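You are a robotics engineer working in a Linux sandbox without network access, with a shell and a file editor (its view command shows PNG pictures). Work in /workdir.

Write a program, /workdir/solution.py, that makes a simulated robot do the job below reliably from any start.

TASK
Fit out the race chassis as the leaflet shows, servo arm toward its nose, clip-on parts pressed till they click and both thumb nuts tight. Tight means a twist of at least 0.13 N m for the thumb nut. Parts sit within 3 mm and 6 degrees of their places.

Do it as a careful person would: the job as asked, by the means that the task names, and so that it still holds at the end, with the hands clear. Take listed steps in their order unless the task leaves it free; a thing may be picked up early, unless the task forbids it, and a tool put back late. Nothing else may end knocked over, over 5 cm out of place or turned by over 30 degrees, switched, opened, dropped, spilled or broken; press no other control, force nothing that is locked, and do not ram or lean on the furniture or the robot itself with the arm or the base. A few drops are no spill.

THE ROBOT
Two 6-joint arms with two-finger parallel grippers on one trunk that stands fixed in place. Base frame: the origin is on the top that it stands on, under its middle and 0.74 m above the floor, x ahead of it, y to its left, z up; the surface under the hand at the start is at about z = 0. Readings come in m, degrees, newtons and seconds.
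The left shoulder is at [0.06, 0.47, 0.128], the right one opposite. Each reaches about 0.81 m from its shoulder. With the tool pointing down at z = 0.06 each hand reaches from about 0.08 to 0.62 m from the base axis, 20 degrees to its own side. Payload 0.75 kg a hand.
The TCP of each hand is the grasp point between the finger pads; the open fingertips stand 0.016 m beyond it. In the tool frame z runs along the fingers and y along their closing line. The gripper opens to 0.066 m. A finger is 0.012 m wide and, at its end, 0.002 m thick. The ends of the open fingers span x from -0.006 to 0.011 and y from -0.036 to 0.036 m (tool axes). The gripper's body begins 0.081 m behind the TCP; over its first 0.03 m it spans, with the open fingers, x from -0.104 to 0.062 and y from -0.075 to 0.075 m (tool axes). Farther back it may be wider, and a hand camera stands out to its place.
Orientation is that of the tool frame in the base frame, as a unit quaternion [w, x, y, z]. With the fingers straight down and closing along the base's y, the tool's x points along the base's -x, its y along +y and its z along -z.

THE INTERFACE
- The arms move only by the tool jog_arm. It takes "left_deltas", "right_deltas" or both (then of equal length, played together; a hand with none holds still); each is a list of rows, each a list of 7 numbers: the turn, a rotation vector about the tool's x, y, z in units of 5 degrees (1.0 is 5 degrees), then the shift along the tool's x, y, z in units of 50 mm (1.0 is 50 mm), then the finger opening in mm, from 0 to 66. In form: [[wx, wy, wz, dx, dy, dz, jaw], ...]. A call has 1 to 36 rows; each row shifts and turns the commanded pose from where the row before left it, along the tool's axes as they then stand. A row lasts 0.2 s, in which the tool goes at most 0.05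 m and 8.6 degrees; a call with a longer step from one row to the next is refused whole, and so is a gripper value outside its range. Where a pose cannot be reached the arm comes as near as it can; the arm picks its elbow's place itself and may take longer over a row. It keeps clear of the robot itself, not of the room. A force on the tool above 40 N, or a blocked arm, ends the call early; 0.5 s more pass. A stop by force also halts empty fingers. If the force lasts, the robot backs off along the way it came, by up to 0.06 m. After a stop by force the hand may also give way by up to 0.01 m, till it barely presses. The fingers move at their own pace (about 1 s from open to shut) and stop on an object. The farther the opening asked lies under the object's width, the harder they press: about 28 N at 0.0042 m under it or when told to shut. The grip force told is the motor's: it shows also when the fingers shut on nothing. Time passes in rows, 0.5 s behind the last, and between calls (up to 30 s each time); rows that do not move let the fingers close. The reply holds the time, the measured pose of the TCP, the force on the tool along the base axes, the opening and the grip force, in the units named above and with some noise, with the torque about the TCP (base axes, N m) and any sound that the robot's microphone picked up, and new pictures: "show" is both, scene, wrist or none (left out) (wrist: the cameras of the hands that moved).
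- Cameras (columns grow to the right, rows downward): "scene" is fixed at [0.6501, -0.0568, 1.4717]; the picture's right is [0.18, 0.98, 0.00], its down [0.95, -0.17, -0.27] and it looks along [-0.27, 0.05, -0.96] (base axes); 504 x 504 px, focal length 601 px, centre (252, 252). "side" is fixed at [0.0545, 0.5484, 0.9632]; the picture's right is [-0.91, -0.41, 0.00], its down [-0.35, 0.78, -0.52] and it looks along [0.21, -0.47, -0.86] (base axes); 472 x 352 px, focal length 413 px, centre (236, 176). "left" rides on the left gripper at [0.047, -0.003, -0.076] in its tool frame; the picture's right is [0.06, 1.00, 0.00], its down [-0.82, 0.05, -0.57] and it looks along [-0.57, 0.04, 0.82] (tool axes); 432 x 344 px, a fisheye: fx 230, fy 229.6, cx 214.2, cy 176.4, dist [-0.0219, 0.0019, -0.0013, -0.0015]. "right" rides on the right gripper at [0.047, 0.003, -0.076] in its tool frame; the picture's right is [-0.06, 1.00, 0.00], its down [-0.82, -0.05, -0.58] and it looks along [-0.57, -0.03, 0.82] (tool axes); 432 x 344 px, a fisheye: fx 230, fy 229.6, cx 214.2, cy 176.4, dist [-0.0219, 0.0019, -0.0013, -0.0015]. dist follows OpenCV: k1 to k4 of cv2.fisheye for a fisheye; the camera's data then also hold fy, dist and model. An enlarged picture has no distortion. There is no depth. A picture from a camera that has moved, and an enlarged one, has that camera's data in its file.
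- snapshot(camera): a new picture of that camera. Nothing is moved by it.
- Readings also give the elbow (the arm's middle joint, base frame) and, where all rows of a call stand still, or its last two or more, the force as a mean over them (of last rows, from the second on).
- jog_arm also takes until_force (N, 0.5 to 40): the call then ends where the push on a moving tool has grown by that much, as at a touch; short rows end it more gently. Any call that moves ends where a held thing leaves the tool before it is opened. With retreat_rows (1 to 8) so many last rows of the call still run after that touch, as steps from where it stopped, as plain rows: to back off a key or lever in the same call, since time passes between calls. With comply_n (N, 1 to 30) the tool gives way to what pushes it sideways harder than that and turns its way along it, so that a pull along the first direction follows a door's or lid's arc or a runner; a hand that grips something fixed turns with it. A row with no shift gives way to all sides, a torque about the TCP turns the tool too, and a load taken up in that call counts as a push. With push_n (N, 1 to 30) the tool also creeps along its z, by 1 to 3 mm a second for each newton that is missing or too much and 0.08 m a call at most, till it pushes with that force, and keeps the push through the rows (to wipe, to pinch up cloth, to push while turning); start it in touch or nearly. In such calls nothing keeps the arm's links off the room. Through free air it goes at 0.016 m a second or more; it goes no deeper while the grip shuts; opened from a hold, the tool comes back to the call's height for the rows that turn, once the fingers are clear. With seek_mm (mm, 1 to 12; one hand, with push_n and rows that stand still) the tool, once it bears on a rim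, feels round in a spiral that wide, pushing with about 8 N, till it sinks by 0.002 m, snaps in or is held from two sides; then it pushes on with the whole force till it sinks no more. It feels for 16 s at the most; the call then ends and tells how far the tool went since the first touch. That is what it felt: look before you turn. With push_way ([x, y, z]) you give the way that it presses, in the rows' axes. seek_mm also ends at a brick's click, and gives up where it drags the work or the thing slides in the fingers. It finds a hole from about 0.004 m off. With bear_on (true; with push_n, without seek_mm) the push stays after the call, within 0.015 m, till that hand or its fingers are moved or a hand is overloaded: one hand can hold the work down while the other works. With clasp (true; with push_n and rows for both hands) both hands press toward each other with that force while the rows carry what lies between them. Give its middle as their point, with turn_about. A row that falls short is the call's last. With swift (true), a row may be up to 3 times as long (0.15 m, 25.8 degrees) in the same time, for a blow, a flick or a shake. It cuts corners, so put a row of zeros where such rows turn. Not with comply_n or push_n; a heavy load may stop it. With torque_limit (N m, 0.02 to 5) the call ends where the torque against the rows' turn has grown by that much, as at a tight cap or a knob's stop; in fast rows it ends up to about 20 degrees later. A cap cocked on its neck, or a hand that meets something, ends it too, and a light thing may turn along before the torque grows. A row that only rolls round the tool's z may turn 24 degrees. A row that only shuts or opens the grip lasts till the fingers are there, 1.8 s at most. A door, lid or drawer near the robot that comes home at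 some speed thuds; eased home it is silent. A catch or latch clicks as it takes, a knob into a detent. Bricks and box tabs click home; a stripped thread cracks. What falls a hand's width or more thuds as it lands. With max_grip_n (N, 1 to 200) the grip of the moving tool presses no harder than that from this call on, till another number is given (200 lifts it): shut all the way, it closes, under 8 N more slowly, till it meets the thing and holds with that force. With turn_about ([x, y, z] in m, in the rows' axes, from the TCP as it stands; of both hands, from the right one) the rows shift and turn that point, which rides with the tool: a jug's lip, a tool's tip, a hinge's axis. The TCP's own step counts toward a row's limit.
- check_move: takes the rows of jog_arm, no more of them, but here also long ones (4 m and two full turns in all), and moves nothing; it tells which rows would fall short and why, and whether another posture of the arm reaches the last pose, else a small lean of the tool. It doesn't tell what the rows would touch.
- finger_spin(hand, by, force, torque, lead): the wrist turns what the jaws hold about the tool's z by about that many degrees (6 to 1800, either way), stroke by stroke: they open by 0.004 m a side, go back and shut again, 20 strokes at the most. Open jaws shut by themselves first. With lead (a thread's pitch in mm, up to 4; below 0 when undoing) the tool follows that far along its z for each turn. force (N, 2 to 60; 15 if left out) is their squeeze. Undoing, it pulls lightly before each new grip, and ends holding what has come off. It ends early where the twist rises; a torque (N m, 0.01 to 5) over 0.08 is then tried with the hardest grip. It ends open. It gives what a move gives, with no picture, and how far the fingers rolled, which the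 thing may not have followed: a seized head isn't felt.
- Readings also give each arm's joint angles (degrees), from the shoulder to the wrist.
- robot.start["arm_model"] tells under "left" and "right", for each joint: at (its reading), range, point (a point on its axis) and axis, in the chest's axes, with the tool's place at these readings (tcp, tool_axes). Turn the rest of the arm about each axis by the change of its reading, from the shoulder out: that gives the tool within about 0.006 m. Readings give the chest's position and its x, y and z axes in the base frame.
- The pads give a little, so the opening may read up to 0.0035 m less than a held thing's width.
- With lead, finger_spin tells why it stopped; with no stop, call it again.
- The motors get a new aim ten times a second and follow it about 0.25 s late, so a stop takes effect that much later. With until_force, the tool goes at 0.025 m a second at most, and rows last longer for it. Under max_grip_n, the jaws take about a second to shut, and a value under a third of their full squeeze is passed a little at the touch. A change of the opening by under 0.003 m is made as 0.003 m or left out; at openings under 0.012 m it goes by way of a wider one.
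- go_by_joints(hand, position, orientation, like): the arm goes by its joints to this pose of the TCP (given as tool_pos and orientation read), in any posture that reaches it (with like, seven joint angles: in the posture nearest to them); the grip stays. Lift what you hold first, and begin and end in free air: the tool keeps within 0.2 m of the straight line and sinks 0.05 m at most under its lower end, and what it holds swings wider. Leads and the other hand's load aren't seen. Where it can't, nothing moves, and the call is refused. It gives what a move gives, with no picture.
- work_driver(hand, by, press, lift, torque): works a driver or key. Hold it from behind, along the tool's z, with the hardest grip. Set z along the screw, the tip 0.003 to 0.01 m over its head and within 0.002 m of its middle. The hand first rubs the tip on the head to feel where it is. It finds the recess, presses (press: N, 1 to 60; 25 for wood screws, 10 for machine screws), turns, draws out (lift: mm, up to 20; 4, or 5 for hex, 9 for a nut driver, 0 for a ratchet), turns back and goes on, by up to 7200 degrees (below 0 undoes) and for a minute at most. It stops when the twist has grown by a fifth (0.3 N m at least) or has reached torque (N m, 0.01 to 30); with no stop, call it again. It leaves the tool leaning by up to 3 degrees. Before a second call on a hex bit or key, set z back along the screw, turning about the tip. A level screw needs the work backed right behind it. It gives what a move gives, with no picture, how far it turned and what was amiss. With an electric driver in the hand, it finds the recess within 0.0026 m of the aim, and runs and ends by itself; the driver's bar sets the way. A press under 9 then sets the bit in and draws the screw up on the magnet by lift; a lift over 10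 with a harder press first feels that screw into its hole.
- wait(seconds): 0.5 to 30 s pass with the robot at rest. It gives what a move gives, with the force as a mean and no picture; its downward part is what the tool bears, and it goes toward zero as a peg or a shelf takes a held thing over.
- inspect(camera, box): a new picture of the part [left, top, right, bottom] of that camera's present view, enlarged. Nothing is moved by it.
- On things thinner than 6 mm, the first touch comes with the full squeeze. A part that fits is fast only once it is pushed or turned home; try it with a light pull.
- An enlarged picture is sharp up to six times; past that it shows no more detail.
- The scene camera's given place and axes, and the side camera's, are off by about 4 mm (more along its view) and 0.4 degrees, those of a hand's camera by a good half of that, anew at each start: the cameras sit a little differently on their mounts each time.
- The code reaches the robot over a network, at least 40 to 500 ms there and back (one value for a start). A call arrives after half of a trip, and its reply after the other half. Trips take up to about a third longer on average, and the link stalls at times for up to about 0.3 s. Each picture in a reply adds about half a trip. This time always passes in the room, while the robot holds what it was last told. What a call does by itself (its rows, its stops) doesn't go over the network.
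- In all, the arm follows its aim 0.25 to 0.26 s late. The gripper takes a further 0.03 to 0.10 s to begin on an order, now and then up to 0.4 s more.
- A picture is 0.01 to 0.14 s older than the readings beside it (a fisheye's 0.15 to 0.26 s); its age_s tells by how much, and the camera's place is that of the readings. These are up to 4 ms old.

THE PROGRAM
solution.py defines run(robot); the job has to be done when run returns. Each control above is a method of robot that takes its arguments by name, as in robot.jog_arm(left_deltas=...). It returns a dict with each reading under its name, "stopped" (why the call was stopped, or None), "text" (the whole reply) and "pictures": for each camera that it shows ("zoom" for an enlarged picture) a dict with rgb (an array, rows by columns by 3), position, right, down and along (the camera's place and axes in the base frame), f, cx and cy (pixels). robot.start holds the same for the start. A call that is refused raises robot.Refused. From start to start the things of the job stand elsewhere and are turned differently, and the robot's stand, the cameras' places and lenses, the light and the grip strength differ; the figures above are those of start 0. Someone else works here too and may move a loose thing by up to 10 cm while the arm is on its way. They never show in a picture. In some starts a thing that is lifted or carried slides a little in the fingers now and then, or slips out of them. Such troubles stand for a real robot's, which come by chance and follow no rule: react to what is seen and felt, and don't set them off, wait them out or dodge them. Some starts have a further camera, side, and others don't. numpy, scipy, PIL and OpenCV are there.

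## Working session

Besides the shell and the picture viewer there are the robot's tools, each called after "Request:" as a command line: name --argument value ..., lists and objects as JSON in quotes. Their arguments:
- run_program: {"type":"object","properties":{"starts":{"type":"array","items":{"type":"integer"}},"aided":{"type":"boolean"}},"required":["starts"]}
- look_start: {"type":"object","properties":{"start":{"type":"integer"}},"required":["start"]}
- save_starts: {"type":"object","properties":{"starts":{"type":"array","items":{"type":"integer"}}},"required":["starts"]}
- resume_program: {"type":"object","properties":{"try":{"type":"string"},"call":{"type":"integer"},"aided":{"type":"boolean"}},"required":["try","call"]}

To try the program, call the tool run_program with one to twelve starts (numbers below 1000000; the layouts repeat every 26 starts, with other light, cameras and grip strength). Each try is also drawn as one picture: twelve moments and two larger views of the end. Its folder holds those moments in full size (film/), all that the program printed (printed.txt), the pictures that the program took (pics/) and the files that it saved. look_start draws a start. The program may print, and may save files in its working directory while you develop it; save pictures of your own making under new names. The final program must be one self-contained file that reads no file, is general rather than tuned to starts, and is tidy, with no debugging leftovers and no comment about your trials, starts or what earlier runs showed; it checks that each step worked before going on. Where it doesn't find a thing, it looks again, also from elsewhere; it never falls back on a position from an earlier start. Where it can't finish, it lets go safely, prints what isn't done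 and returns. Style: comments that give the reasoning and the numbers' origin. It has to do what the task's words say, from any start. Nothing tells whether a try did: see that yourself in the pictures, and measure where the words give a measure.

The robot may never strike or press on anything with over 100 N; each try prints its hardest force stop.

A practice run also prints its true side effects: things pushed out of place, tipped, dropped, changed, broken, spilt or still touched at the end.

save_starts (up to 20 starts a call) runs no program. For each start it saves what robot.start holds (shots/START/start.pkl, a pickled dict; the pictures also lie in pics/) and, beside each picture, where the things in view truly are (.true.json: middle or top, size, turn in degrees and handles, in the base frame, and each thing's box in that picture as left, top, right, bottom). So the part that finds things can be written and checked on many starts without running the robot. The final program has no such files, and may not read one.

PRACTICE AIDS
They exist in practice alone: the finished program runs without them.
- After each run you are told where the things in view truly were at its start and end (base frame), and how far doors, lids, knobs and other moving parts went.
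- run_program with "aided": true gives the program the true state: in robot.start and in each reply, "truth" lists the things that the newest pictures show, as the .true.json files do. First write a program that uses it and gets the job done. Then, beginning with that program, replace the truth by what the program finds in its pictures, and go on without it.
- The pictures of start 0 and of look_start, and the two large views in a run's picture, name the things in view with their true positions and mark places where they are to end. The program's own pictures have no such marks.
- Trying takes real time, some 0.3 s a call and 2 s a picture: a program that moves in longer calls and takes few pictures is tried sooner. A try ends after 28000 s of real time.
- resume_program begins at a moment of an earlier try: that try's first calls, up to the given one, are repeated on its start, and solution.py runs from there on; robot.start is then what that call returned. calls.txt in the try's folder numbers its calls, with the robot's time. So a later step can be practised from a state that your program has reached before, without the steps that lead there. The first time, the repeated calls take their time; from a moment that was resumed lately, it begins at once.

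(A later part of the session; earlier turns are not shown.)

```bash
cd /workdir; cat src/k_job.py
```

```text
# ----------------------------------------------------------------------------
# The job
# ----------------------------------------------------------------------------

# The wrist turns from -STROKE to STROKE with a nut; the fingers pass it at this opening.
STROKE, NUT_OPENING = 160.0, 27.0
# A nut is tight from 0.13 N m on. The margin covers the reading's noise of about 0.02 N m.
TIGHT, AMPLY_TIGHT = 0.15, 0.18


class Load:
    """A part between the fingers, and its pose T in the tool's frame."""

    def __init__(self, arm, part, T, width):
        self.arm, self.part, self.width = arm, part, width
        self.T = self.expected = T

    def thing(self):
        return self.part.shape, self.arm.tool @ self.T

    def fit_to(self, picture, others):
        """Fits the part to a picture whose camera is posed in the tool's frame.

        One picture tells the distance badly, so the pose that is expected from the pick counts
        for much, unless the part has clearly slid along the pads or turned between them.
        """
        shape = self.part.shape
        best = steady = fit(shape, self.expected, [picture], 12, (1.2, 2, 1.5, 0.6, 0.7, 0.6), others)
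        poses = [nudge(self.T, np.r_[0, pitch, 0, 0, 0, 0], PAD) @ turn(Z * spin)
                 for pitch in steps(24, min(8, 130 / shape.radius)) for spin in self.part.spins]
        found = search(shape, poses, grid(steps(10, 1), [0], steps(13, 1)), [picture], 0.6, others, keep=3)
        for T in [self.T] + [T for _, T in found]:
            slid = fit(shape, T, [picture], 12, (1.2, 5, 1.2, 3, 0.7, 3), others)
            if slid.support > max(steady.support + 0.04, best.support):
                best, self.expected = slid, slid.T
        self.T = best.T
        return best


def misfit(part, T, seat):
    """How far a part is off its seat: sideways and upward (mm), and its turn (degrees)."""
    error = gap(inv(seat) @ T, pose(), part.shape.middle)
    # Any turn about its own axis is right for what is round.
    counts = {'nut': (1, 1, 0), 'motor': (0, 1, 1)}.get(part.name, 1)
    return length(error[3:5]), error[5], length(error[:3] * counts)


class Job(Bench):
    def __init__(self, robot):
        super().__init__(robot)
        self.load, self.doubts, self.troubles = None, [], (Trouble, Stopped, robot.Refused)

    # Planning

    def staging_spot(self, part):
        """A free spot between the pole and the jig, where both hands reach the table."""
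        x = (self.chassis[0, 3] - 132 + 55) / 2
        others = self.objects(part)[1:]
        return max((np.array([x, y]) for y in (0, -80, 80)), key=lambda spot: min(
            [15] + [length(apply(T, shape.middle)[:2] - spot) - shape.radius - part.shape.radius
                    for shape, T in others]))

    def route_of(self, part):
        return Route(self.arms, part, self.obstacles(part), self.chassis, self.staging_spot(part))

    def plan(self, route, failed):
        """The next move of a part; failed: the grasps that have gone wrong."""
        part = route.part
        # Heights are seen to 2 mm only, but the part shows where the ground under it is.
        ground = clearance(apply(part.T, part.shape.corners), [(TABLE, pose())] + self.boards)
        source = Station(part, part.T, self.obstacles(part, ground if abs(ground) < 4 else 0))
        dislikes = sum(3.0 * (np.linalg.norm(part.grasps[:, :3, :3] - part.grasps[k, :3, :3], axis=(1, 2)) < 0.5)
                       for k in failed)
        move = route.first_move(source, dislikes)
        if move.arm is None:
            raise Trouble('there is no way to take it')
        self.note('plan', part.name, move.arm.name, 'stage %.0f' % tilt_of(move.target.T) if move.target.seat is None else 'seat', move.cost, 'lean', part.leans[move.grasp], 'pad', apply(part.grasps[move.grasp], PAD), 'w', part.widths[move.grasp], 'ground', ground, 'tilts', 180 - tilt_of(move.source.tools[move.grasp]), 180 - tilt_of(move.target.tools[move.grasp]))  # DEBUG
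        return move

    # Taking

    def check_place(self, arm, part):
        """Looks once more from just before the grasp, where the camera errs as the fingers do."""
        shape, point = part.shape, apply(part.T, part.shape.middle)
        picture = arm.zoom(point, 2 * shape.radius + 30)
        others = self.near(point, part) + [fingers_of(arm)]
        found = search(shape, [part.T], grid(steps(7, 0.7), steps(7, 0.7), [0]), [picture], 0.6, others)
        seen = max((fit(shape, T, [picture], 12, (1.5, 1.5, 1.5, 2, 2, 0.8), others)
                    for T in [part.T, found[0][1]]), key=lambda f: f.support)
        self.note('hover', seen.support, gap(seen.T, part.T, shape.middle))  # DEBUG
        self.show([picture], shape, seen.T)  # DEBUG
        if seen.support < part.clear:
            raise Trouble("it isn't where it was")
        part.T = seen.T

    def look_in_hand(self):
        load = self.load
        arm, part = load.arm, load.part
        point = apply(arm.tool @ load.T, part.shape.middle)
        picture = arm.zoom(point, 2 * part.shape.radius + 22)
        picture.frame = arm.mount
        others = [(shape, inv(arm.tool) @ T) for shape, T in self.near(point, part) + [fingers_of(arm)]]
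        before, expected = load.T, load.expected  # DEBUG
        seen = load.fit_to(picture, others)
        self.note('in hand', seen.support, gap(seen.T, before, part.shape.middle), 'SLID' if load.expected is not expected else '', round(arm.width, 1))  # DEBUG
        self.show([picture], part.shape, seen.T, others)  # DEBUG
        self.keep('hand', part.name, before, expected, picture, arm.width, seen.T)  # DEBUG
        if seen.support < 0.7 * part.clear:
            raise Trouble("it isn't seen between the fingers")

    def pick(self, part, move):
        arm, grasp, width = self.use(move.arm), part.grasps[move.grasp], part.widths[move.grasp]
        arm.travel(arm.raised(part.T @ grasp @ shift(z=-BACK_OFF), 0), OPEN)
        self.check_place(arm, part)
        tool = part.T @ grasp
        # The aim is put right while the fingertips are still 3 mm short of the part.
        depth = apply(inv(tool) @ part.T, part.shape.corners)[:, 2].min() - TIP[2]
        over = tool @ shift(z=max(depth - 3, -20))
        arm.glide(over, pace=8, jaw=move.source.known[arm, move.grasp][1])
        arm.settle(over, within=1)
        arm.glide(tool @ shift(z=-1), pace=4, free=False)
        arm.settle(tool, tries=3)
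        self.note('at grasp', gap(arm.tool, tool, TIP))  # DEBUG
        if length(gap(arm.tool, tool, TIP)[3:]) > 3.5:
            raise Trouble("the fingers don't get round it")
        reached = arm.tool
        arm.set_jaw(0)
        self.note('width', arm.width, width, arm.reply[arm.name + '_grip_force'])  # DEBUG
        if not max(width - 4.5, 0.6) < arm.width < width + 4:
            raise Trouble('the fingers missed it')
        # The pads square the part up; only its place along them and its lean stay as they were.
        off = gap(inv(reached) @ part.T, inv(grasp), apply(grasp, PAD))
        self.load = Load(arm, part, nudge(inv(grasp), off * (0, 1, 0, 1, 0, 1), PAD), width)
        part.T = None
        arm.lift(30)
        self.look_in_hand()

    # Leaving

    def carry(self, route, target):
        """Takes the load to just above a station; to another one, if it slides too far for that."""
        load = self.load
        for _ in range(4):
            target, before = route.destination(load, target), load.T
            height = 15 if target.seat is None else load.part.entry + 10
            load.arm.travel(load.arm.raised(shift(z=height) @ target.T @ inv(load.T), 0))
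            self.look_in_hand()
            if load.part.shape.apart(load.T, before) < 2.5 or route.destination(load, target) is target:
                break
        return target

    def let_go(self, play):
        load, self.load = self.load, None
        load.part.T, load.part.seen_by = load.arm.tool @ load.T, set()
        load.arm.ease()
        load.arm.set_jaw(load.width + play)
        load.arm.lift(30)

    def set_down(self, T):
        arm, held = self.load.arm, self.load.T
        arm.glide(shift(z=5) @ T @ inv(held), pace=4)
        arm.settle(shift(z=4) @ T @ inv(held), held[:3, 3], within=1.5, tries=2)
        arm.press(shift(z=-1) @ T @ inv(held), 3, held[:3, 3])
        self.note('set down', gap(arm.tool @ held, T))  # DEBUG
        self.let_go(14)

    def insert(self, seat):
        """Lowers the load onto its seat and presses it in; lifts it and tries anew if it catches."""
        load = self.load
        arm, part = load.arm, load.part
        # The camera judges worst along the tool's x, so further tries go to either side along it.
        for aside in (0, 0, 0.9, -0.9, 1.7, -1.7):
            def tool(height):
                return self.chassis @ seat @ shift(z=height) @ inv(load.T) @ shift(x=aside)

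            for height in (part.entry + 5, part.entry + 1.5):
                if height < part.entry + 2:
                    self.look_in_hand()
                self.look_at_chassis(arm, part, [load.thing()])
                arm.glide(tool(height), pace=3)
                arm.settle(tool(height), load.T[:3, 3])
                self.note('over seat', gap(arm.tool @ load.T, self.chassis @ seat))  # DEBUG
            for force in part.forces:
                if 'snap' not in arm.heard:
                    arm.press(tool(part.rest), force, load.T[:3, 3])
                    self.note('pressed', force, gap(arm.tool @ load.T, self.chassis @ seat), np.array(arm.reply[arm.name + '_contact_force']), arm.heard)  # DEBUG
            if 'snap' in arm.heard:
                return
            self.look_in_hand()
            self.look_at_chassis(arm, part, [load.thing()])
            sideways, upward, turned = misfit(part, arm.tool @ load.T, self.chassis @ seat)
            self.note('seated', sideways, upward, turned)  # DEBUG
            if sideways < 2.5 and turned < 6 and upward - part.rest < (0.6 * part.entry if part.clips else 3):
                return
            arm.lift(part.entry + 8 - upward)
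            self.look_in_hand()
        raise Trouble("it doesn't go onto its seat")

    def press_home(self, arm, part, seat):
        """Presses a clip from above with shut fingers, harder than a grip can."""
        top = apply(self.chassis @ seat, (0, 0, part.shape.corners[:, 2].max()))
        # The fingertips lie along the chassis, across the heat sink's fins.
        tool = shift(*top) @ upright(90 * arm.side) @ shift(*-TIP)
        over = arm.raised(shift(z=part.entry + 4) @ tool, 0, TIP)
        tool = shift(z=-part.entry - 4) @ over
        arm.travel(over, 0)
        arm.settle(over, within=1)
        for force in (6, 12, 17, 21, 25):
            if 'snap' not in arm.heard:
                arm.press(tool, force, TIP)
                self.note('top press', force, gap(arm.tool, tool, TIP), arm.heard)  # DEBUG
        arm.ease()
        arm.lift(30)
        arm.set_jaw(40)

    def sits(self, arm, part, seat):
        """Whether a part that was let go sits as it should; it is seen beside the chassis."""
        def near_enough(T):
            sideways, upward, turned = min(misfit(part, T, self.chassis @ s) for s in part.seats if
                                           angle(s[:3, 0], (inv(self.chassis) @ T)[:3, 0]) <= 180 / len(part.seats))
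            self.note('sits', sideways, upward, turned)  # DEBUG
            return math.hypot(sideways, upward) < 2.3 and turned < 4.5

        part.T = self.chassis @ seat
        picture = self.look_at_chassis(arm, part)
        point = apply(part.T, part.shape.middle)
        others = self.near(point, part) + [fingers_of(arm)]
        seen = fit(part.shape, self.chassis @ seat, [picture], 10, (3, 3, 3, 1.5, 1.5, 1.5), others)
        self.note('after', seen.support)  # DEBUG
        self.show([picture], part.shape, seen.T, others, 'b')  # DEBUG
        if seen.support > part.clear and near_enough(seen.T):
            return True
        levels = (self.chassis @ seat)[2, 3] + np.arange(-3, part.entry + 4, 3)
        if not self.identify(arm, point, [part], 12, levels):
            raise Trouble("it isn't seen on its seat")
        return near_enough(part.T)

    # The nuts

    def look_at_nut(self, arm, part):
        """The nut's pose on its stud; it is upright there, at any height and spin."""
        stud = self.chassis @ part.seats[0]
        picture = arm.zoom(apply(stud, (0, 0, 8)), 48)
        others = [fingers_of(arm)]
        found = search(part.shape, [stud @ turn(Z * spin) for spin in part.spins],
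                       grid(steps(4, 0.7), steps(4, 0.7), np.arange(-1, 8, 0.7)), [picture], 0.35, others)
        seen = fit(part.shape, found[0][1], [picture], 8, (0.3, 0.3, 5, 2, 2, 3), others)
        self.note('nut', seen.support, gap(seen.T, stud))  # DEBUG
        self.show([picture], part.shape, seen.T, others)  # DEBUG
        self.keep('nut', stud, picture, arm.tool, arm.width)  # DEBUG
        if seen.support < 0.8 * part.clear:
            part.seat = None
            raise Trouble("it isn't on its stud")
        return seen.T

    def tighten(self, part):
        """Runs a nut down with strokes of the wrist (0.8 mm a turn, about six turns) till it is tight."""
        stud = apply(self.chassis, part.seats[0][:3, 3])
        arm = self.use(max(self.arms, key=lambda arm: tilt_of(arm.standing(stud + 10 * Z, 0))
                           + 0.5 * (arm is self.active)))
        arm.travel(arm.standing(stud + 30 * Z, -STROKE), NUT_OPENING, TRAVEL_HEIGHT)
        self.look_at_chassis(arm, part)
        idle, best, late_strokes = [], 0.0, 0
        for _ in range(16):
            # What the wrist reads as it turns empty is its own friction.
            arm.roll(-STROKE - 6)
            idle.append(arm.roll(-STROKE))
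            # The grip is centred anew for each stroke, or it would drag the chassis along.
            nut = self.look_at_nut(arm, part)
            tool = arm.standing(apply(nut, (0, 0, 4.5)), -STROKE)
            if arm.tool[2, 3] > tool[2, 3] + 8:
                arm.settle(shift(z=11) @ tool, within=1)
                arm.glide(tool, pace=4, free=False)
            arm.settle(tool, tries=4)
            arm.set_jaw(0)
            if abs(arm.width - 18) > 3:
                raise Trouble('the fingers missed it')
            at, twist, twists = -STROKE, 0.0, []
            # Once the nut bears, the twist grows by 0.005 N m a degree, till the pads slip.
            while at < STROKE and twist < AMPLY_TIGHT and sum(t > 0.1 for t in twists) < 10:
                at = min(STROKE, at + (24 if twist < 0.06 else 6))
                twist = arm.roll(at) - np.median(idle)
                twists.append(twist)
            self.note('stroke', np.median(idle), np.array(twists), arm.width, arm.heard)  # DEBUG
            arm.ease()
            arm.set_jaw(NUT_OPENING)
            best = max(best, np.mean(sorted(twists)[-2:]))
            late_strokes += max(twists) > 0.1
            if twist >= AMPLY_TIGHT or (late_strokes > 1 and best > TIGHT) or late_strokes > 3:
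                break
        arm.lift(30)
        if twist < AMPLY_TIGHT and best < TIGHT:
            self.doubts.append(f'a nut took only {best:.2f} N m')

    # One part after the other

    def seat_load(self, seat):
        arm, part = self.load.arm, self.load.part
        self.insert(seat)
        self.let_go(6)
        if part.clips:
            if 'snap' not in arm.heard:
                self.press_home(arm, part, seat)
            if 'snap' not in arm.heard:
                raise Trouble("it doesn't click")
            if not self.sits(arm, part, seat):
                self.doubts.append(f'the {part.name} clicked, but looks askew')
        elif part.name != 'nut' and not self.sits(arm, part, seat):
            return
        part.seat = seat

    def recover(self, part):
        """Frees the hand: a part that is still held is laid on the table, not dropped."""
        arm, load = self.active, self.load
        if load is not None and arm.width > max(load.width - 7, 0.6):
            with contextlib.suppress(*self.troubles):
                route = self.route_of(part)
                route.seats = []
                self.set_down(self.carry(route, route.uprights[0]).T)
        if self.load is not None:
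            part.T = arm.tool @ load.T
        if part.T is not None:
            part.last_seen = apply(part.T, part.shape.middle)
        self.load = part.T = None
        arm.ease()
        arm.set_jaw(max(arm.jaw, arm.width + 8))
        arm.lift(30)

    def move_on(self, part, failed):
        """Takes a loose part one leg further; failed collects the grasps that go wrong."""
        if part.T is None:
            self.look_for(part)
        route = self.route_of(part)
        move = self.plan(route, failed)
        if move.arm not in part.seen_by:
            seen_by, point = part.seen_by, apply(part.T, part.shape.middle)
            if not self.identify(move.arm, point, [part], 12):
                raise Trouble("it isn't where it was")
            part.seen_by |= seen_by
            return
        move.arm.heard = ''
        failed.append(move.grasp)
        self.pick(part, move)
        failed.pop()
        target = self.carry(route, move.target)
        if target.seat is None:
            self.set_down(target.T)
        else:
            self.seat_load(target.seat)

    def fit_part(self, part):
        failed = []
        for _ in range(16):
            try:
                if part.seat is None:
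                    self.move_on(part, failed)
                if part.seat is not None:
                    if part.name == 'nut':
                        self.tighten(part)
                    return
            except self.troubles as trouble:
                print(f'{part.name}: {trouble}; trying again')
                self.recover(part)
        raise GivenUp(f"the {part.name} won't go on")

    def get_ready(self):
        for _ in range(3):
            try:
                self.calibrate()
                return self.take_stock()
            except self.troubles as trouble:
                print(f'{trouble}; trying again')
        raise GivenUp("the bench can't be made out")

    def do(self):
        left = list(self.parts)
        try:
            self.get_ready()
            while left:
                self.fit_part(left[0])
                left.pop(0)
        except (GivenUp, *self.troubles) as reason:
            self.doubts.append(f"{reason}; not fitted: {', '.join(part.name for part in left)}")
        with contextlib.suppress(*self.troubles):
            self.park(self.active)
        print('Not done: ' + '; '.join(self.doubts) if self.doubts else 'The chassis is fitted out.')


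def run(robot):
    Job(robot).do()
```

```bash
cd /workdir; cat src/a_geometry.py src/b_shapes.py src/c_models.py
```

```text
import collections
import contextlib
import functools
import itertools
import math

import cv2
import numpy as np
from scipy.spatial.transform import Rotation

# ----------------------------------------------------------------------------
# Poses: 4 x 4 matrices. Lengths are in mm and angles in degrees throughout.
# ----------------------------------------------------------------------------

X, Y, Z = np.eye(3)


def unit(v):
    v = np.asarray(v, float)
    return v / np.maximum(np.linalg.norm(v, axis=-1, keepdims=True), 1e-12)


def pose(rotation=None, place=(0, 0, 0)):
    T = np.eye(4)
    if rotation is not None:
        T[:3, :3] = rotation
    T[:3, 3] = place
    return T


def shift(x=0.0, y=0.0, z=0.0):
    return pose(place=(x, y, z))


def turn(vector):
    """The pose that turns about this vector by its length."""
    return pose(cv2.Rodrigues(np.radians(np.asarray(vector, float)))[0])


def turn_of(T):
    return Rotation.from_matrix(T[:3, :3]).as_rotvec(degrees=True)


def inv(T):
    return pose(T[:3, :3].T, -T[:3, :3].T @ T[:3, 3])


def apply(T, points):
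    return np.asarray(points, float) @ T[:3, :3].T + T[:3, 3]


def nudge(T, step, about):
    """T, turned by step[:3] about a point and shifted by step[3:], both in outer axes."""
    return shift(*(about + step[3:])) @ turn(step[:3]) @ shift(*-about) @ T


def gap(T, T0, point=(0, 0, 0)):
    """The step that takes T0 to T, about a point that is given in their own frame."""
    return np.r_[turn_of(T @ inv(T0)), apply(T, point) - apply(T0, point)]


def angle(a, b):
    return math.degrees(math.acos(np.clip(unit(a) @ unit(b), -1, 1)))


def wrap(degrees, period=360):
    return (degrees + period / 2) % period - period / 2


def length(v):
    return float(np.linalg.norm(v))


# ----------------------------------------------------------------------------
# Shapes: convex solids and flat marks, with points sampled along their edges.
# ----------------------------------------------------------------------------

def rect(x, y, corner=0.0, at=(0, 0)):
    """Outline of a rectangle, x by y, with rounded corners."""
    steps = (0, 22.5, 45, 67.5, 90) if corner else (45,)
    return np.array([[at[0] + sx * (x / 2 - corner) + corner * math.cos(math.radians(90 * k + a)),
                      at[1] + sy * (y / 2 - corner) + corner * math.sin(math.radians(90 * k + a))]
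                     for k, (sx, sy) in enumerate([(1, 1), (-1, 1), (-1, -1), (1, -1)])
                     for a in steps])


def disc(diameter, at=(0, 0), sides=24):
    a = (np.arange(sides) + 0.5) * 2 * np.pi / sides
    return np.c_[np.cos(a), np.sin(a)] * diameter / (1 + math.cos(np.pi / sides)) + at


def ring(outline, level, axis=2):
    """An outline laid across an axis: (x, y) across z, (y, z) across x, (x, z) across y."""
    return np.insert(np.asarray(outline, float), axis, level, axis=1)


class Solid:
    """The convex body between two rings of corners, grown by a rounding radius."""

    def __init__(self, low, high, colour, rounding=0.0, edges='ends sides'):
        self.colour, self.rounding, self.creased = colour, rounding, 'outline' not in edges
        self.corners = np.r_[low, high]
        middle = self.corners.mean(0)
        low2, high2 = np.roll(low, -1, 0), np.roll(high, -1, 0)
        self.faces = [low, high] + list(np.stack([low, low2, high2, high], 1))
        normals = unit([np.cross(f - f[0], np.roll(f, -1, 0) - f[0]).sum(0) for f in self.faces])
        anchors = np.array([f.mean(0) for f in self.faces])
        normals *= np.sign(((anchors - middle) * normals).sum(1))[:, None]
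        self.planes = np.c_[normals, (normals * anchors).sum(1) + rounding]
        self.edges = []
        for k, side in enumerate(normals[2:]):
            if 'ends' in edges or 'low' in edges:
                self.edges.append((low[k], low2[k], side, normals[0]))
            if 'ends' in edges or 'high' in edges:
                self.edges.append((high[k], high2[k], side, normals[1]))
            if 'sides' in edges:
                self.edges.append((low[k], high[k], side, normals[2:][k - 1]))


class Mark:
    """A flat patch on a face: a label, a stripe, the mouth of a hole."""

    def __init__(self, corners, normal, colour):
        self.colour, self.rounding, self.planes, self.creased = colour, 0.0, None, True
        self.corners = corners
        self.faces, self.normal = [corners], np.asarray(normal, float)
        self.edges = [(a, b, self.normal, self.normal)
                      for a, b in zip(corners, np.roll(corners, -1, 0))]


def prism(outline, low, high, colour, axis=2, edges='ends sides'):
    return Solid(ring(outline, low, axis), ring(outline, high, axis), colour, edges=edges)


def rod(diameter, low, high, colour, at=(0, 0), axis=2, edges='ends sides', tip=None):
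    """A cylinder, or a cone if the diameter of its tip is given."""
    sides = 32 if diameter > 25 else 24 if diameter > 9 else 16
    return Solid(ring(disc(diameter, at, sides), low, axis),
                 ring(disc(tip or diameter, at, sides), high, axis), colour, edges=edges)


def box(x, y, low, high, colour, at=(0, 0), rounding=0.0, edges='ends sides'):
    outline = rect(x - 2 * rounding, y - 2 * rounding, at=at)
    return Solid(ring(outline, low + rounding), ring(outline, high - rounding), colour,
                 rounding, edges)


def mark(outline, level, colour, axis=2, facing=1):
    return Mark(ring(outline, level, axis), np.eye(3)[axis] * facing, colour)


class Shape:
    """A rigid set of solids and marks."""

    def __init__(self, pieces, spacing=1.5):
        self.pieces = pieces
        self.solids = [p for p in pieces if p.planes is not None]
        self.planes = np.concatenate([s.planes for s in self.solids])
        self.first_plane = np.cumsum([0] + [len(s.planes) for s in self.solids[:-1]])
        # For lines of sight, a rounded solid counts as the largest sharp one that fits in it.
        self.cores = self.planes.astype(np.float32)
        self.cores[:, 3] -= np.concatenate([[0.43 * s.rounding] * len(s.planes) for s in self.solids])
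        self.corners = np.concatenate([s.corners + s.rounding * np.sign(s.corners - s.corners.mean(0))
                                       for s in self.solids])
        self.middle = (self.corners.min(0) + self.corners.max(0)) / 2
        self.radius = np.linalg.norm(self.corners - self.middle, axis=1).max()
        rows = []
        for index, piece in enumerate(pieces):
            centre = piece.corners.mean(0)
            for a, b, n1, n2 in piece.edges:
                count = self.samples_on(a, b, spacing)
                along = unit(b - a)
                out = (a + b) / 2 - centre if piece.planes is None else n1 + n2
                out = unit(out - along * (out @ along))
                share = min(1.0, length(b - a) / spacing)
                for t in (np.arange(count) + 0.5) / count:
                    rows.append(np.r_[a + t * (b - a), along, n1, n2, out,
                                      piece.rounding, share, index])
        rows = np.array(rows).reshape(-1, 18)
        self.point, self.along, self.n1, self.n2, self.out = np.split(rows[:, :15], 5, axis=1)
        self.rounding, self.share, self.piece = rows[:, 15], rows[:, 16], rows[:, 17].astype(int)
        self.is_mark = np.array([p.planes is None for p in pieces])[self.piece]
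        self.colour = np.array([p.colour for p in pieces])[self.piece]
        # Facets that meet at under 25 degrees stand for a round face, which has no crease.
        self.sharp = self.is_mark | ((self.n1 * self.n2).sum(1) < math.cos(math.radians(25)))
        self.sharp &= np.array([p.creased for p in pieces])[self.piece]

    @staticmethod
    def samples_on(a, b, spacing):
        return max(1, round(length(b - a) / spacing))

    def apart(self, T, U):
        """How far the shape's corners lie apart in two poses, at the most."""
        return np.linalg.norm(apply(T, self.corners) - apply(U, self.corners), axis=1).max()

    def spans(self, eye, points, grow=0.0):
        """Where the rays from eye (0) to points (1) enter and leave each solid."""
        planes = self.cores
        rate = (points - eye).astype(np.float32) @ planes[:, :3].T
        rate[np.abs(rate) < 1e-9] = 1e-9
        t = (planes[:, 3] + np.float32(grow) - planes[:, :3] @ eye.astype(np.float32)) / rate
        return (np.maximum.reduceat(np.where(rate < 0, t, 0), self.first_plane, axis=1),
                np.minimum.reduceat(np.where(rate > 0, t, 9), self.first_plane, axis=1))

    def hides(self, eye, points, grow=-0.15):
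        enter, leave = self.spans(eye, points, grow)
        return ((enter < leave) & (enter < 1)).any(1)

    def distance(self, points):
        """Distance of points from the shape; a little short of the truth off its edges."""
        over = points @ self.planes[:, :3].T - self.planes[:, 3]
        return np.maximum.reduceat(over, self.first_plane, axis=1).min(1)

    def edge_points(self, eye, which):
        """The chosen samples as seen from eye: place, outward way, is outline, faces the eye."""
        sight = unit(eye - self.point[which])
        out, along = self.out[which], self.along[which]
        c1, c2 = (self.n1[which] * sight).sum(1), (self.n2[which] * sight).sum(1)
        outline = (c1 > 0) != (c2 > 0)
        across = unit(np.cross(along, sight))
        across *= np.where((across * out).sum(1) < 0, -1, 1)[:, None]
        # The outline of a rounded edge lies where the line of sight grazes it.
        place = self.point[which] + self.rounding[which, None] * np.where(outline[:, None], across, out)
        # A crease next to a face that is seen edge-on can't be told from the outline.
        crease = self.sharp[which] & (np.minimum(c1, c2) > 0.12)
        return place, across, outline, outline | crease


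# ----------------------------------------------------------------------------
# The kit. All sizes were measured in enlarged hand-camera pictures, to about 0.2 mm.
# The chassis frame has its origin on the plate, in the middle of the battery's pocket, with
# y toward the nose and z up. Each part is drawn in these axes as it sits in the leaflet.
# ----------------------------------------------------------------------------

OUTLINE = 'ends sides outline'

# The way the colour (red, green, blue) changes on leaving a face of each kind.
LEAVING = {
    'any': (0, 0, 0), 'metal': (0, 0, 0), 'dark': (1, 1, 1), 'white': (-1, -1, -1),
    'plate': (-1, 0, 0), 'red': (-1, 1, 0), 'green': (3, -4, 1), 'blue': (1, 0, -1),
    'yellow': (0, -1, 1), 'purple': (-1, 2, -1), 'orange': (-1, 0, 1), 'brass': (-1, 0, 1),
}


def pocket(x, y, height, at):
    """A frame of four walls, 3 thick, with a lead-in on the inner top edge."""
    walls = []
    for s in (1, -1):
        def section(middle, half):
            return [(middle + s * (half - inward), z) for inward, z in
                    [(0, 0), (0, height), (1.35, height), (3, height - 1.1), (3, 0)]]
        walls.append(prism(section(at[1], y / 2), at[0] - x / 2, at[0] + x / 2, 'dark', 0, OUTLINE))
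        walls.append(prism(section(at[0], x / 2), at[1] - y / 2 + 3, at[1] + y / 2 - 3, 'dark', 1,
                           'sides outline'))
    return walls


def chassis_pieces():
    half = [(23.5, -142), (47.3, -82.3), (67.85, -18.8), (67.85, 18.9), (53.9, 93.2), (19, 135)]
    pieces = [prism(half + [(-x, y) for x, y in half[::-1]], -2.5, 0, 'plate', edges='high')]
    pieces += pocket(103, 54, 8, (0, 0)) + pocket(31, 41, 6, (-29, 68))
    pieces += pocket(44, 47, 6, (29, 68)) + pocket(47, 27, 12, (0, 112))
    for s in (1, -1):
        stud, peg = (60 * s, 0), (16 * s, -175.8)
        cradle = [(6.8, 0), (12.4, 4.5), (17.3, 10.5), (22.3, 10.5), (22.3, 0)]
        pieces += [
            rod(10.7, 0, 24.6, 'any', stud),
            rod(4.85, 24.6, 38.95, 'any', stud, edges='sides'),
            rod(4.85, 38.95, 39.95, 'any', stud, edges='sides high', tip=2.8),
            rod(5.3, 58.6, 67.8, 'any', peg, edges='sides'),
            rod(5.3, 67.8, 70.1, 'any', peg, edges='sides high', tip=3.3),
            prism([(-61.85 + s * y, z) for y, z in cradle], -15, 15, 'any', axis=0),
            prism([(s * x, z) for x, z in [(26.5, 0), (26.5, 3.6), (27.85, 11.6), (27.9, 0)]],
                  -77, -46.7, 'any', axis=1),
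        ]
        # Wheels, shocks and wishbones only count as being in the way.
        pieces += [
            prism(disc(86, (152, 23), 12), 87 * s, 118 * s, 'any', 0, ''),
            prism(disc(92, (-133, 25), 12), 77 * s, 124 * s, 'any', 0, ''),
            box(66, 34, -4, 26, 'any', (53 * s, 155), edges=''),
            box(60, 34, -4, 28, 'any', (48 * s, -133), edges=''),
            Solid(ring(rect(18, 18, at=(55 * s, 167)), 5), ring(rect(16, 16, at=(29 * s, 167)), 66),
                  'any', edges=''),
            Solid(ring(rect(18, 18, at=(55 * s, -151)), 5), ring(rect(16, 16, at=(29 * s, -151)), 72),
                  'any', edges=''),
        ]
    return pieces + [
        box(47.8, 33.8, 55.6, 58.6, 'dark', (0, -180.7), 0.5),                  # the wing's plate
        box(35.7, 39.8, 0, 47.6, 'dark', (0, -119.8), 1.8),                     # gearbox
        box(33.5, 41.3, 0, 29.5, 'dark', (0, 154.8), 1.7),                      # bulkhead
        prism([(-11, 20), (11, 20), (38, 71), (-38, 71)], -143.8, -139.8, 'dark', 1),
        prism([(-10, 20), (10, 20), (39, 62.4), (-39, 62.4)], 156.1, 160.1, 'dark', 1),
        rod(51.5, -38, -30.8, 'any', (-95.9, 27), axis=0),                      # spur gear
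        box(78, 22, -3, 8, 'any', (0, 186), edges=''),                          # bumper
        box(264, 360, -26, -17, 'any', (0, 10), edges=''),                      # the jig
    ]


def controller_pieces():
    rim = [box(3, 37, 18.6, 21.4, 'metal', (17 * s, 0)) for s in (1, -1)]
    rim += [box(31, 3, 18.6, 21.4, 'metal', (0, 17 * s)) for s in (1, -1)]
    stripes = [mark(rect(28.2, 1.26, at=(0, 3.02 * k)), 18.6, 'dark') for k in range(-4, 5)]
    return [box(37, 40, 0, 7.7, 'dark', rounding=0.3),
            box(37, 40, 7.7, 18.6, 'metal', rounding=0.3)] + rim + stripes


def receiver_pieces():
    sockets = [mark(rect(3.3, 3.35, at=(5 * k, -14)), 16, 'any') for k in (-1.5, -0.5, 0.5, 1.5)]
    return [box(24, 34, 0, 16, 'green', rounding=1.2, edges=OUTLINE)] + sockets


def servo_pieces():
    return [box(40, 20, 0, 36.5, 'dark', rounding=1),
            box(40.2, 20.2, 10.2, 25.4, 'purple', edges='ends'),
            box(54.2, 18, 26.5, 28.8, 'dark', rounding=0.5),
            rod(15, 36.5, 39.2, 'any', (10, 0)),
            rod(5.9, 39.2, 42.8, 'brass', (10, 0), edges='sides low'),
            rod(5.9, 42.8, 44, 'brass', (10, 0), edges='sides high', tip=4.5),
            mark(rect(18.2, 17.2, at=(-9.1, 0)), 36.5, 'purple')]


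def fan_pieces():
    screws = [mark(disc(2.2, (12 * a, 12 * b), 8), 10.9, 'any') for a in (1, -1) for b in (1, -1)]
    return [prism(rect(30, 30, 2), 0, 10.9, 'dark'), mark(disc(27.45), 10.9, 'dark'),
            mark(disc(10), 10.8, 'white')] + screws


def cover_pieces():
    return [box(37.7, 47.7, 0, 20.6, 'blue', rounding=1), mark(rect(32.5, 42.5), 0, 'any', facing=-1)]


def servo_arm_pieces():
    lever = [(5.9, 0), (3.1, 22), (1.6, 24.3), (-1.6, 24.3), (-3.1, 22), (-5.9, 0)]
    return [rod(16, 0, 12, 'red', edges='sides low'), rod(16, 12, 12.9, 'red', tip=14),
            prism(lever, 7.1, 10.9, 'red'), mark(disc(2.7, (0, 19.5), 8), 10.9, 'any'),
            mark(disc(4.8, sides=12), 13.2, 'metal'), mark(disc(6.4, sides=16), 0, 'dark', facing=-1)]


def motor_pieces():
    def band(low, high, colour, diameter=36, edges='ends sides'):
        return rod(diameter, low, high, colour, (0, 18), 0, edges)
    rings = [band(x - 0.5, x + 0.5, 'any', 36.1, 'ends') for x in (-15.2, -12.1, 12.1, 15.2)]
    return [band(-26.1, -19.9, 'metal'), band(-19.9, 19.5, 'dark', edges='sides'),
            band(19.5, 26.3, 'orange'), band(-38.3, -30.9, 'brass', 13.6)] + rings


def heat_sink_pieces():
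    pieces = []
    for k in range(-4, 5):
        y = k * 41.9 / 8
        if abs(k) == 4:
            pieces.append(box(28, 2.1, 0, 32, 'purple', (0, y)))
        else:
            pieces.append(box(28, 2.1, 7 + math.sqrt(20 ** 2 - y * y), 32, 'purple', (0, y), edges='high'))
    for a, b in itertools.pairwise(np.radians(np.linspace(0, 180, 11))):
        arch = [(r * math.cos(t), 7 + r * math.sin(t)) for r, t in [(18.6, a), (18.6, b), (21, b), (21, a)]]
        pieces.append(prism(arch, -14, 14, 'purple', 0, 'ends outline'))
    return pieces


def battery_pieces():
    terminals = [mark(disc(5, (43.2, 15.7 * s), 12), 24.8, 'any') for s in (1, -1)]
    return [box(96, 47, 0, 24.8, 'red', rounding=1.7, edges=OUTLINE),
            mark(rect(76.4, 39, at=(-0.4, 0)), 24.8, 'white')] + terminals


def brace_pieces():
    holes = [mark(disc(6.4, (60 * s, 0), 12), 3.4, 'any') for s in (1, -1)]
    return [prism(rect(140, 18, 4.7), 0, 3.4, 'dark', edges=OUTLINE),
            box(43.2, 13.5, 2.4, 15.2, 'dark', rounding=1, edges='high sides')] + holes


def nut_pieces():
    rib = [(8.7, -1.05, 0), (9.42, -0.45, 0), (9.42, 0.45, 0), (8.7, 1.05, 0)]
    ribs = [apply(turn(Z * 22.5 * k), rib)[:, :2] for k in range(16)]
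    rim, hole = np.concatenate(ribs), disc(5.45, sides=16)
    return ([rod(17.5, 1.9, 13, 'green', edges=''), rod(14, 0, 1.9, 'green', edges='low sides')]
            + [prism(outline, 1.9, 13, 'green', edges=OUTLINE) for outline in ribs]
            + [mark(rim, 13, 'green'), mark(rim, 1.9, 'any', facing=-1),
               mark(hole, 13, 'dark'), mark(hole, 0, 'dark', facing=-1)])


def wing_pieces():
    front, rear = 13.6, -40.6
    side = [(front, 0), (front, 12.9), (-8.7, 26.9), (rear, 26.7), (rear, 11.3), (-26.5, 0)]
    walls = [([(front, 0), (front, 2.2), (-26.5, 2.2), (-26.5, 0)], 'outline sides'),
             ([(front, 0), (front, 12), (front - 2.6, 12), (front - 2.6, 0)], 'sides'),
             ([(-26.5, 0), (-26.5, 2.2), (rear, 13.5), (rear, 11.3)], 'outline sides'),
             ([(rear, 11.3), (rear, 25), (rear + 2.6, 25), (rear + 2.6, 11.3)], 'sides')]
    pieces = [prism(section, -74, 74, 'yellow', 0, edges) for section, edges in walls]
    for s in (1, -1):
        pieces += [prism(side, 74 * s, 77 * s, 'yellow', 0), prism(side, 43 * s, 46 * s, 'yellow', 0),
                   mark(disc(6.4, (16 * s, 0), 12), 2.2, 'any')]
    return pieces


def clamp_pieces():
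    holes = [mark(disc(5.6, (16 * s, 0), 16), 0, 'dark', facing=-1) for s in (1, -1)]
    return [prism(rect(52, 16, 3), 0, 14, 'blue')] + holes


def finger_pieces(jaw):
    """The fingers in the tool frame: wedges that lean in toward their thin tips at z = 16."""
    pieces = []
    for s in (1, -1):
        def section(z, back, front, inner, outer):
            near, far = s * (jaw / 2 + inner), s * (jaw / 2 + outer)
            return ring([(back, near), (front, near), (front, far), (back, far)], z)
        tip, waist = section(16, -5.5, 4.5, 0, 1.2), section(-20, -19, 11.5, 3.5, 17.3)
        knuckle, root = section(-38, -31, 27, 5, 26), section(-81, -28, 22, 5, 28)
        pieces += [Solid(tip, waist, 'dark', edges='low sides outline'),
                   Solid(waist, knuckle, 'dark', edges=''), Solid(knuckle, root, 'dark', edges='')]
    return pieces
```

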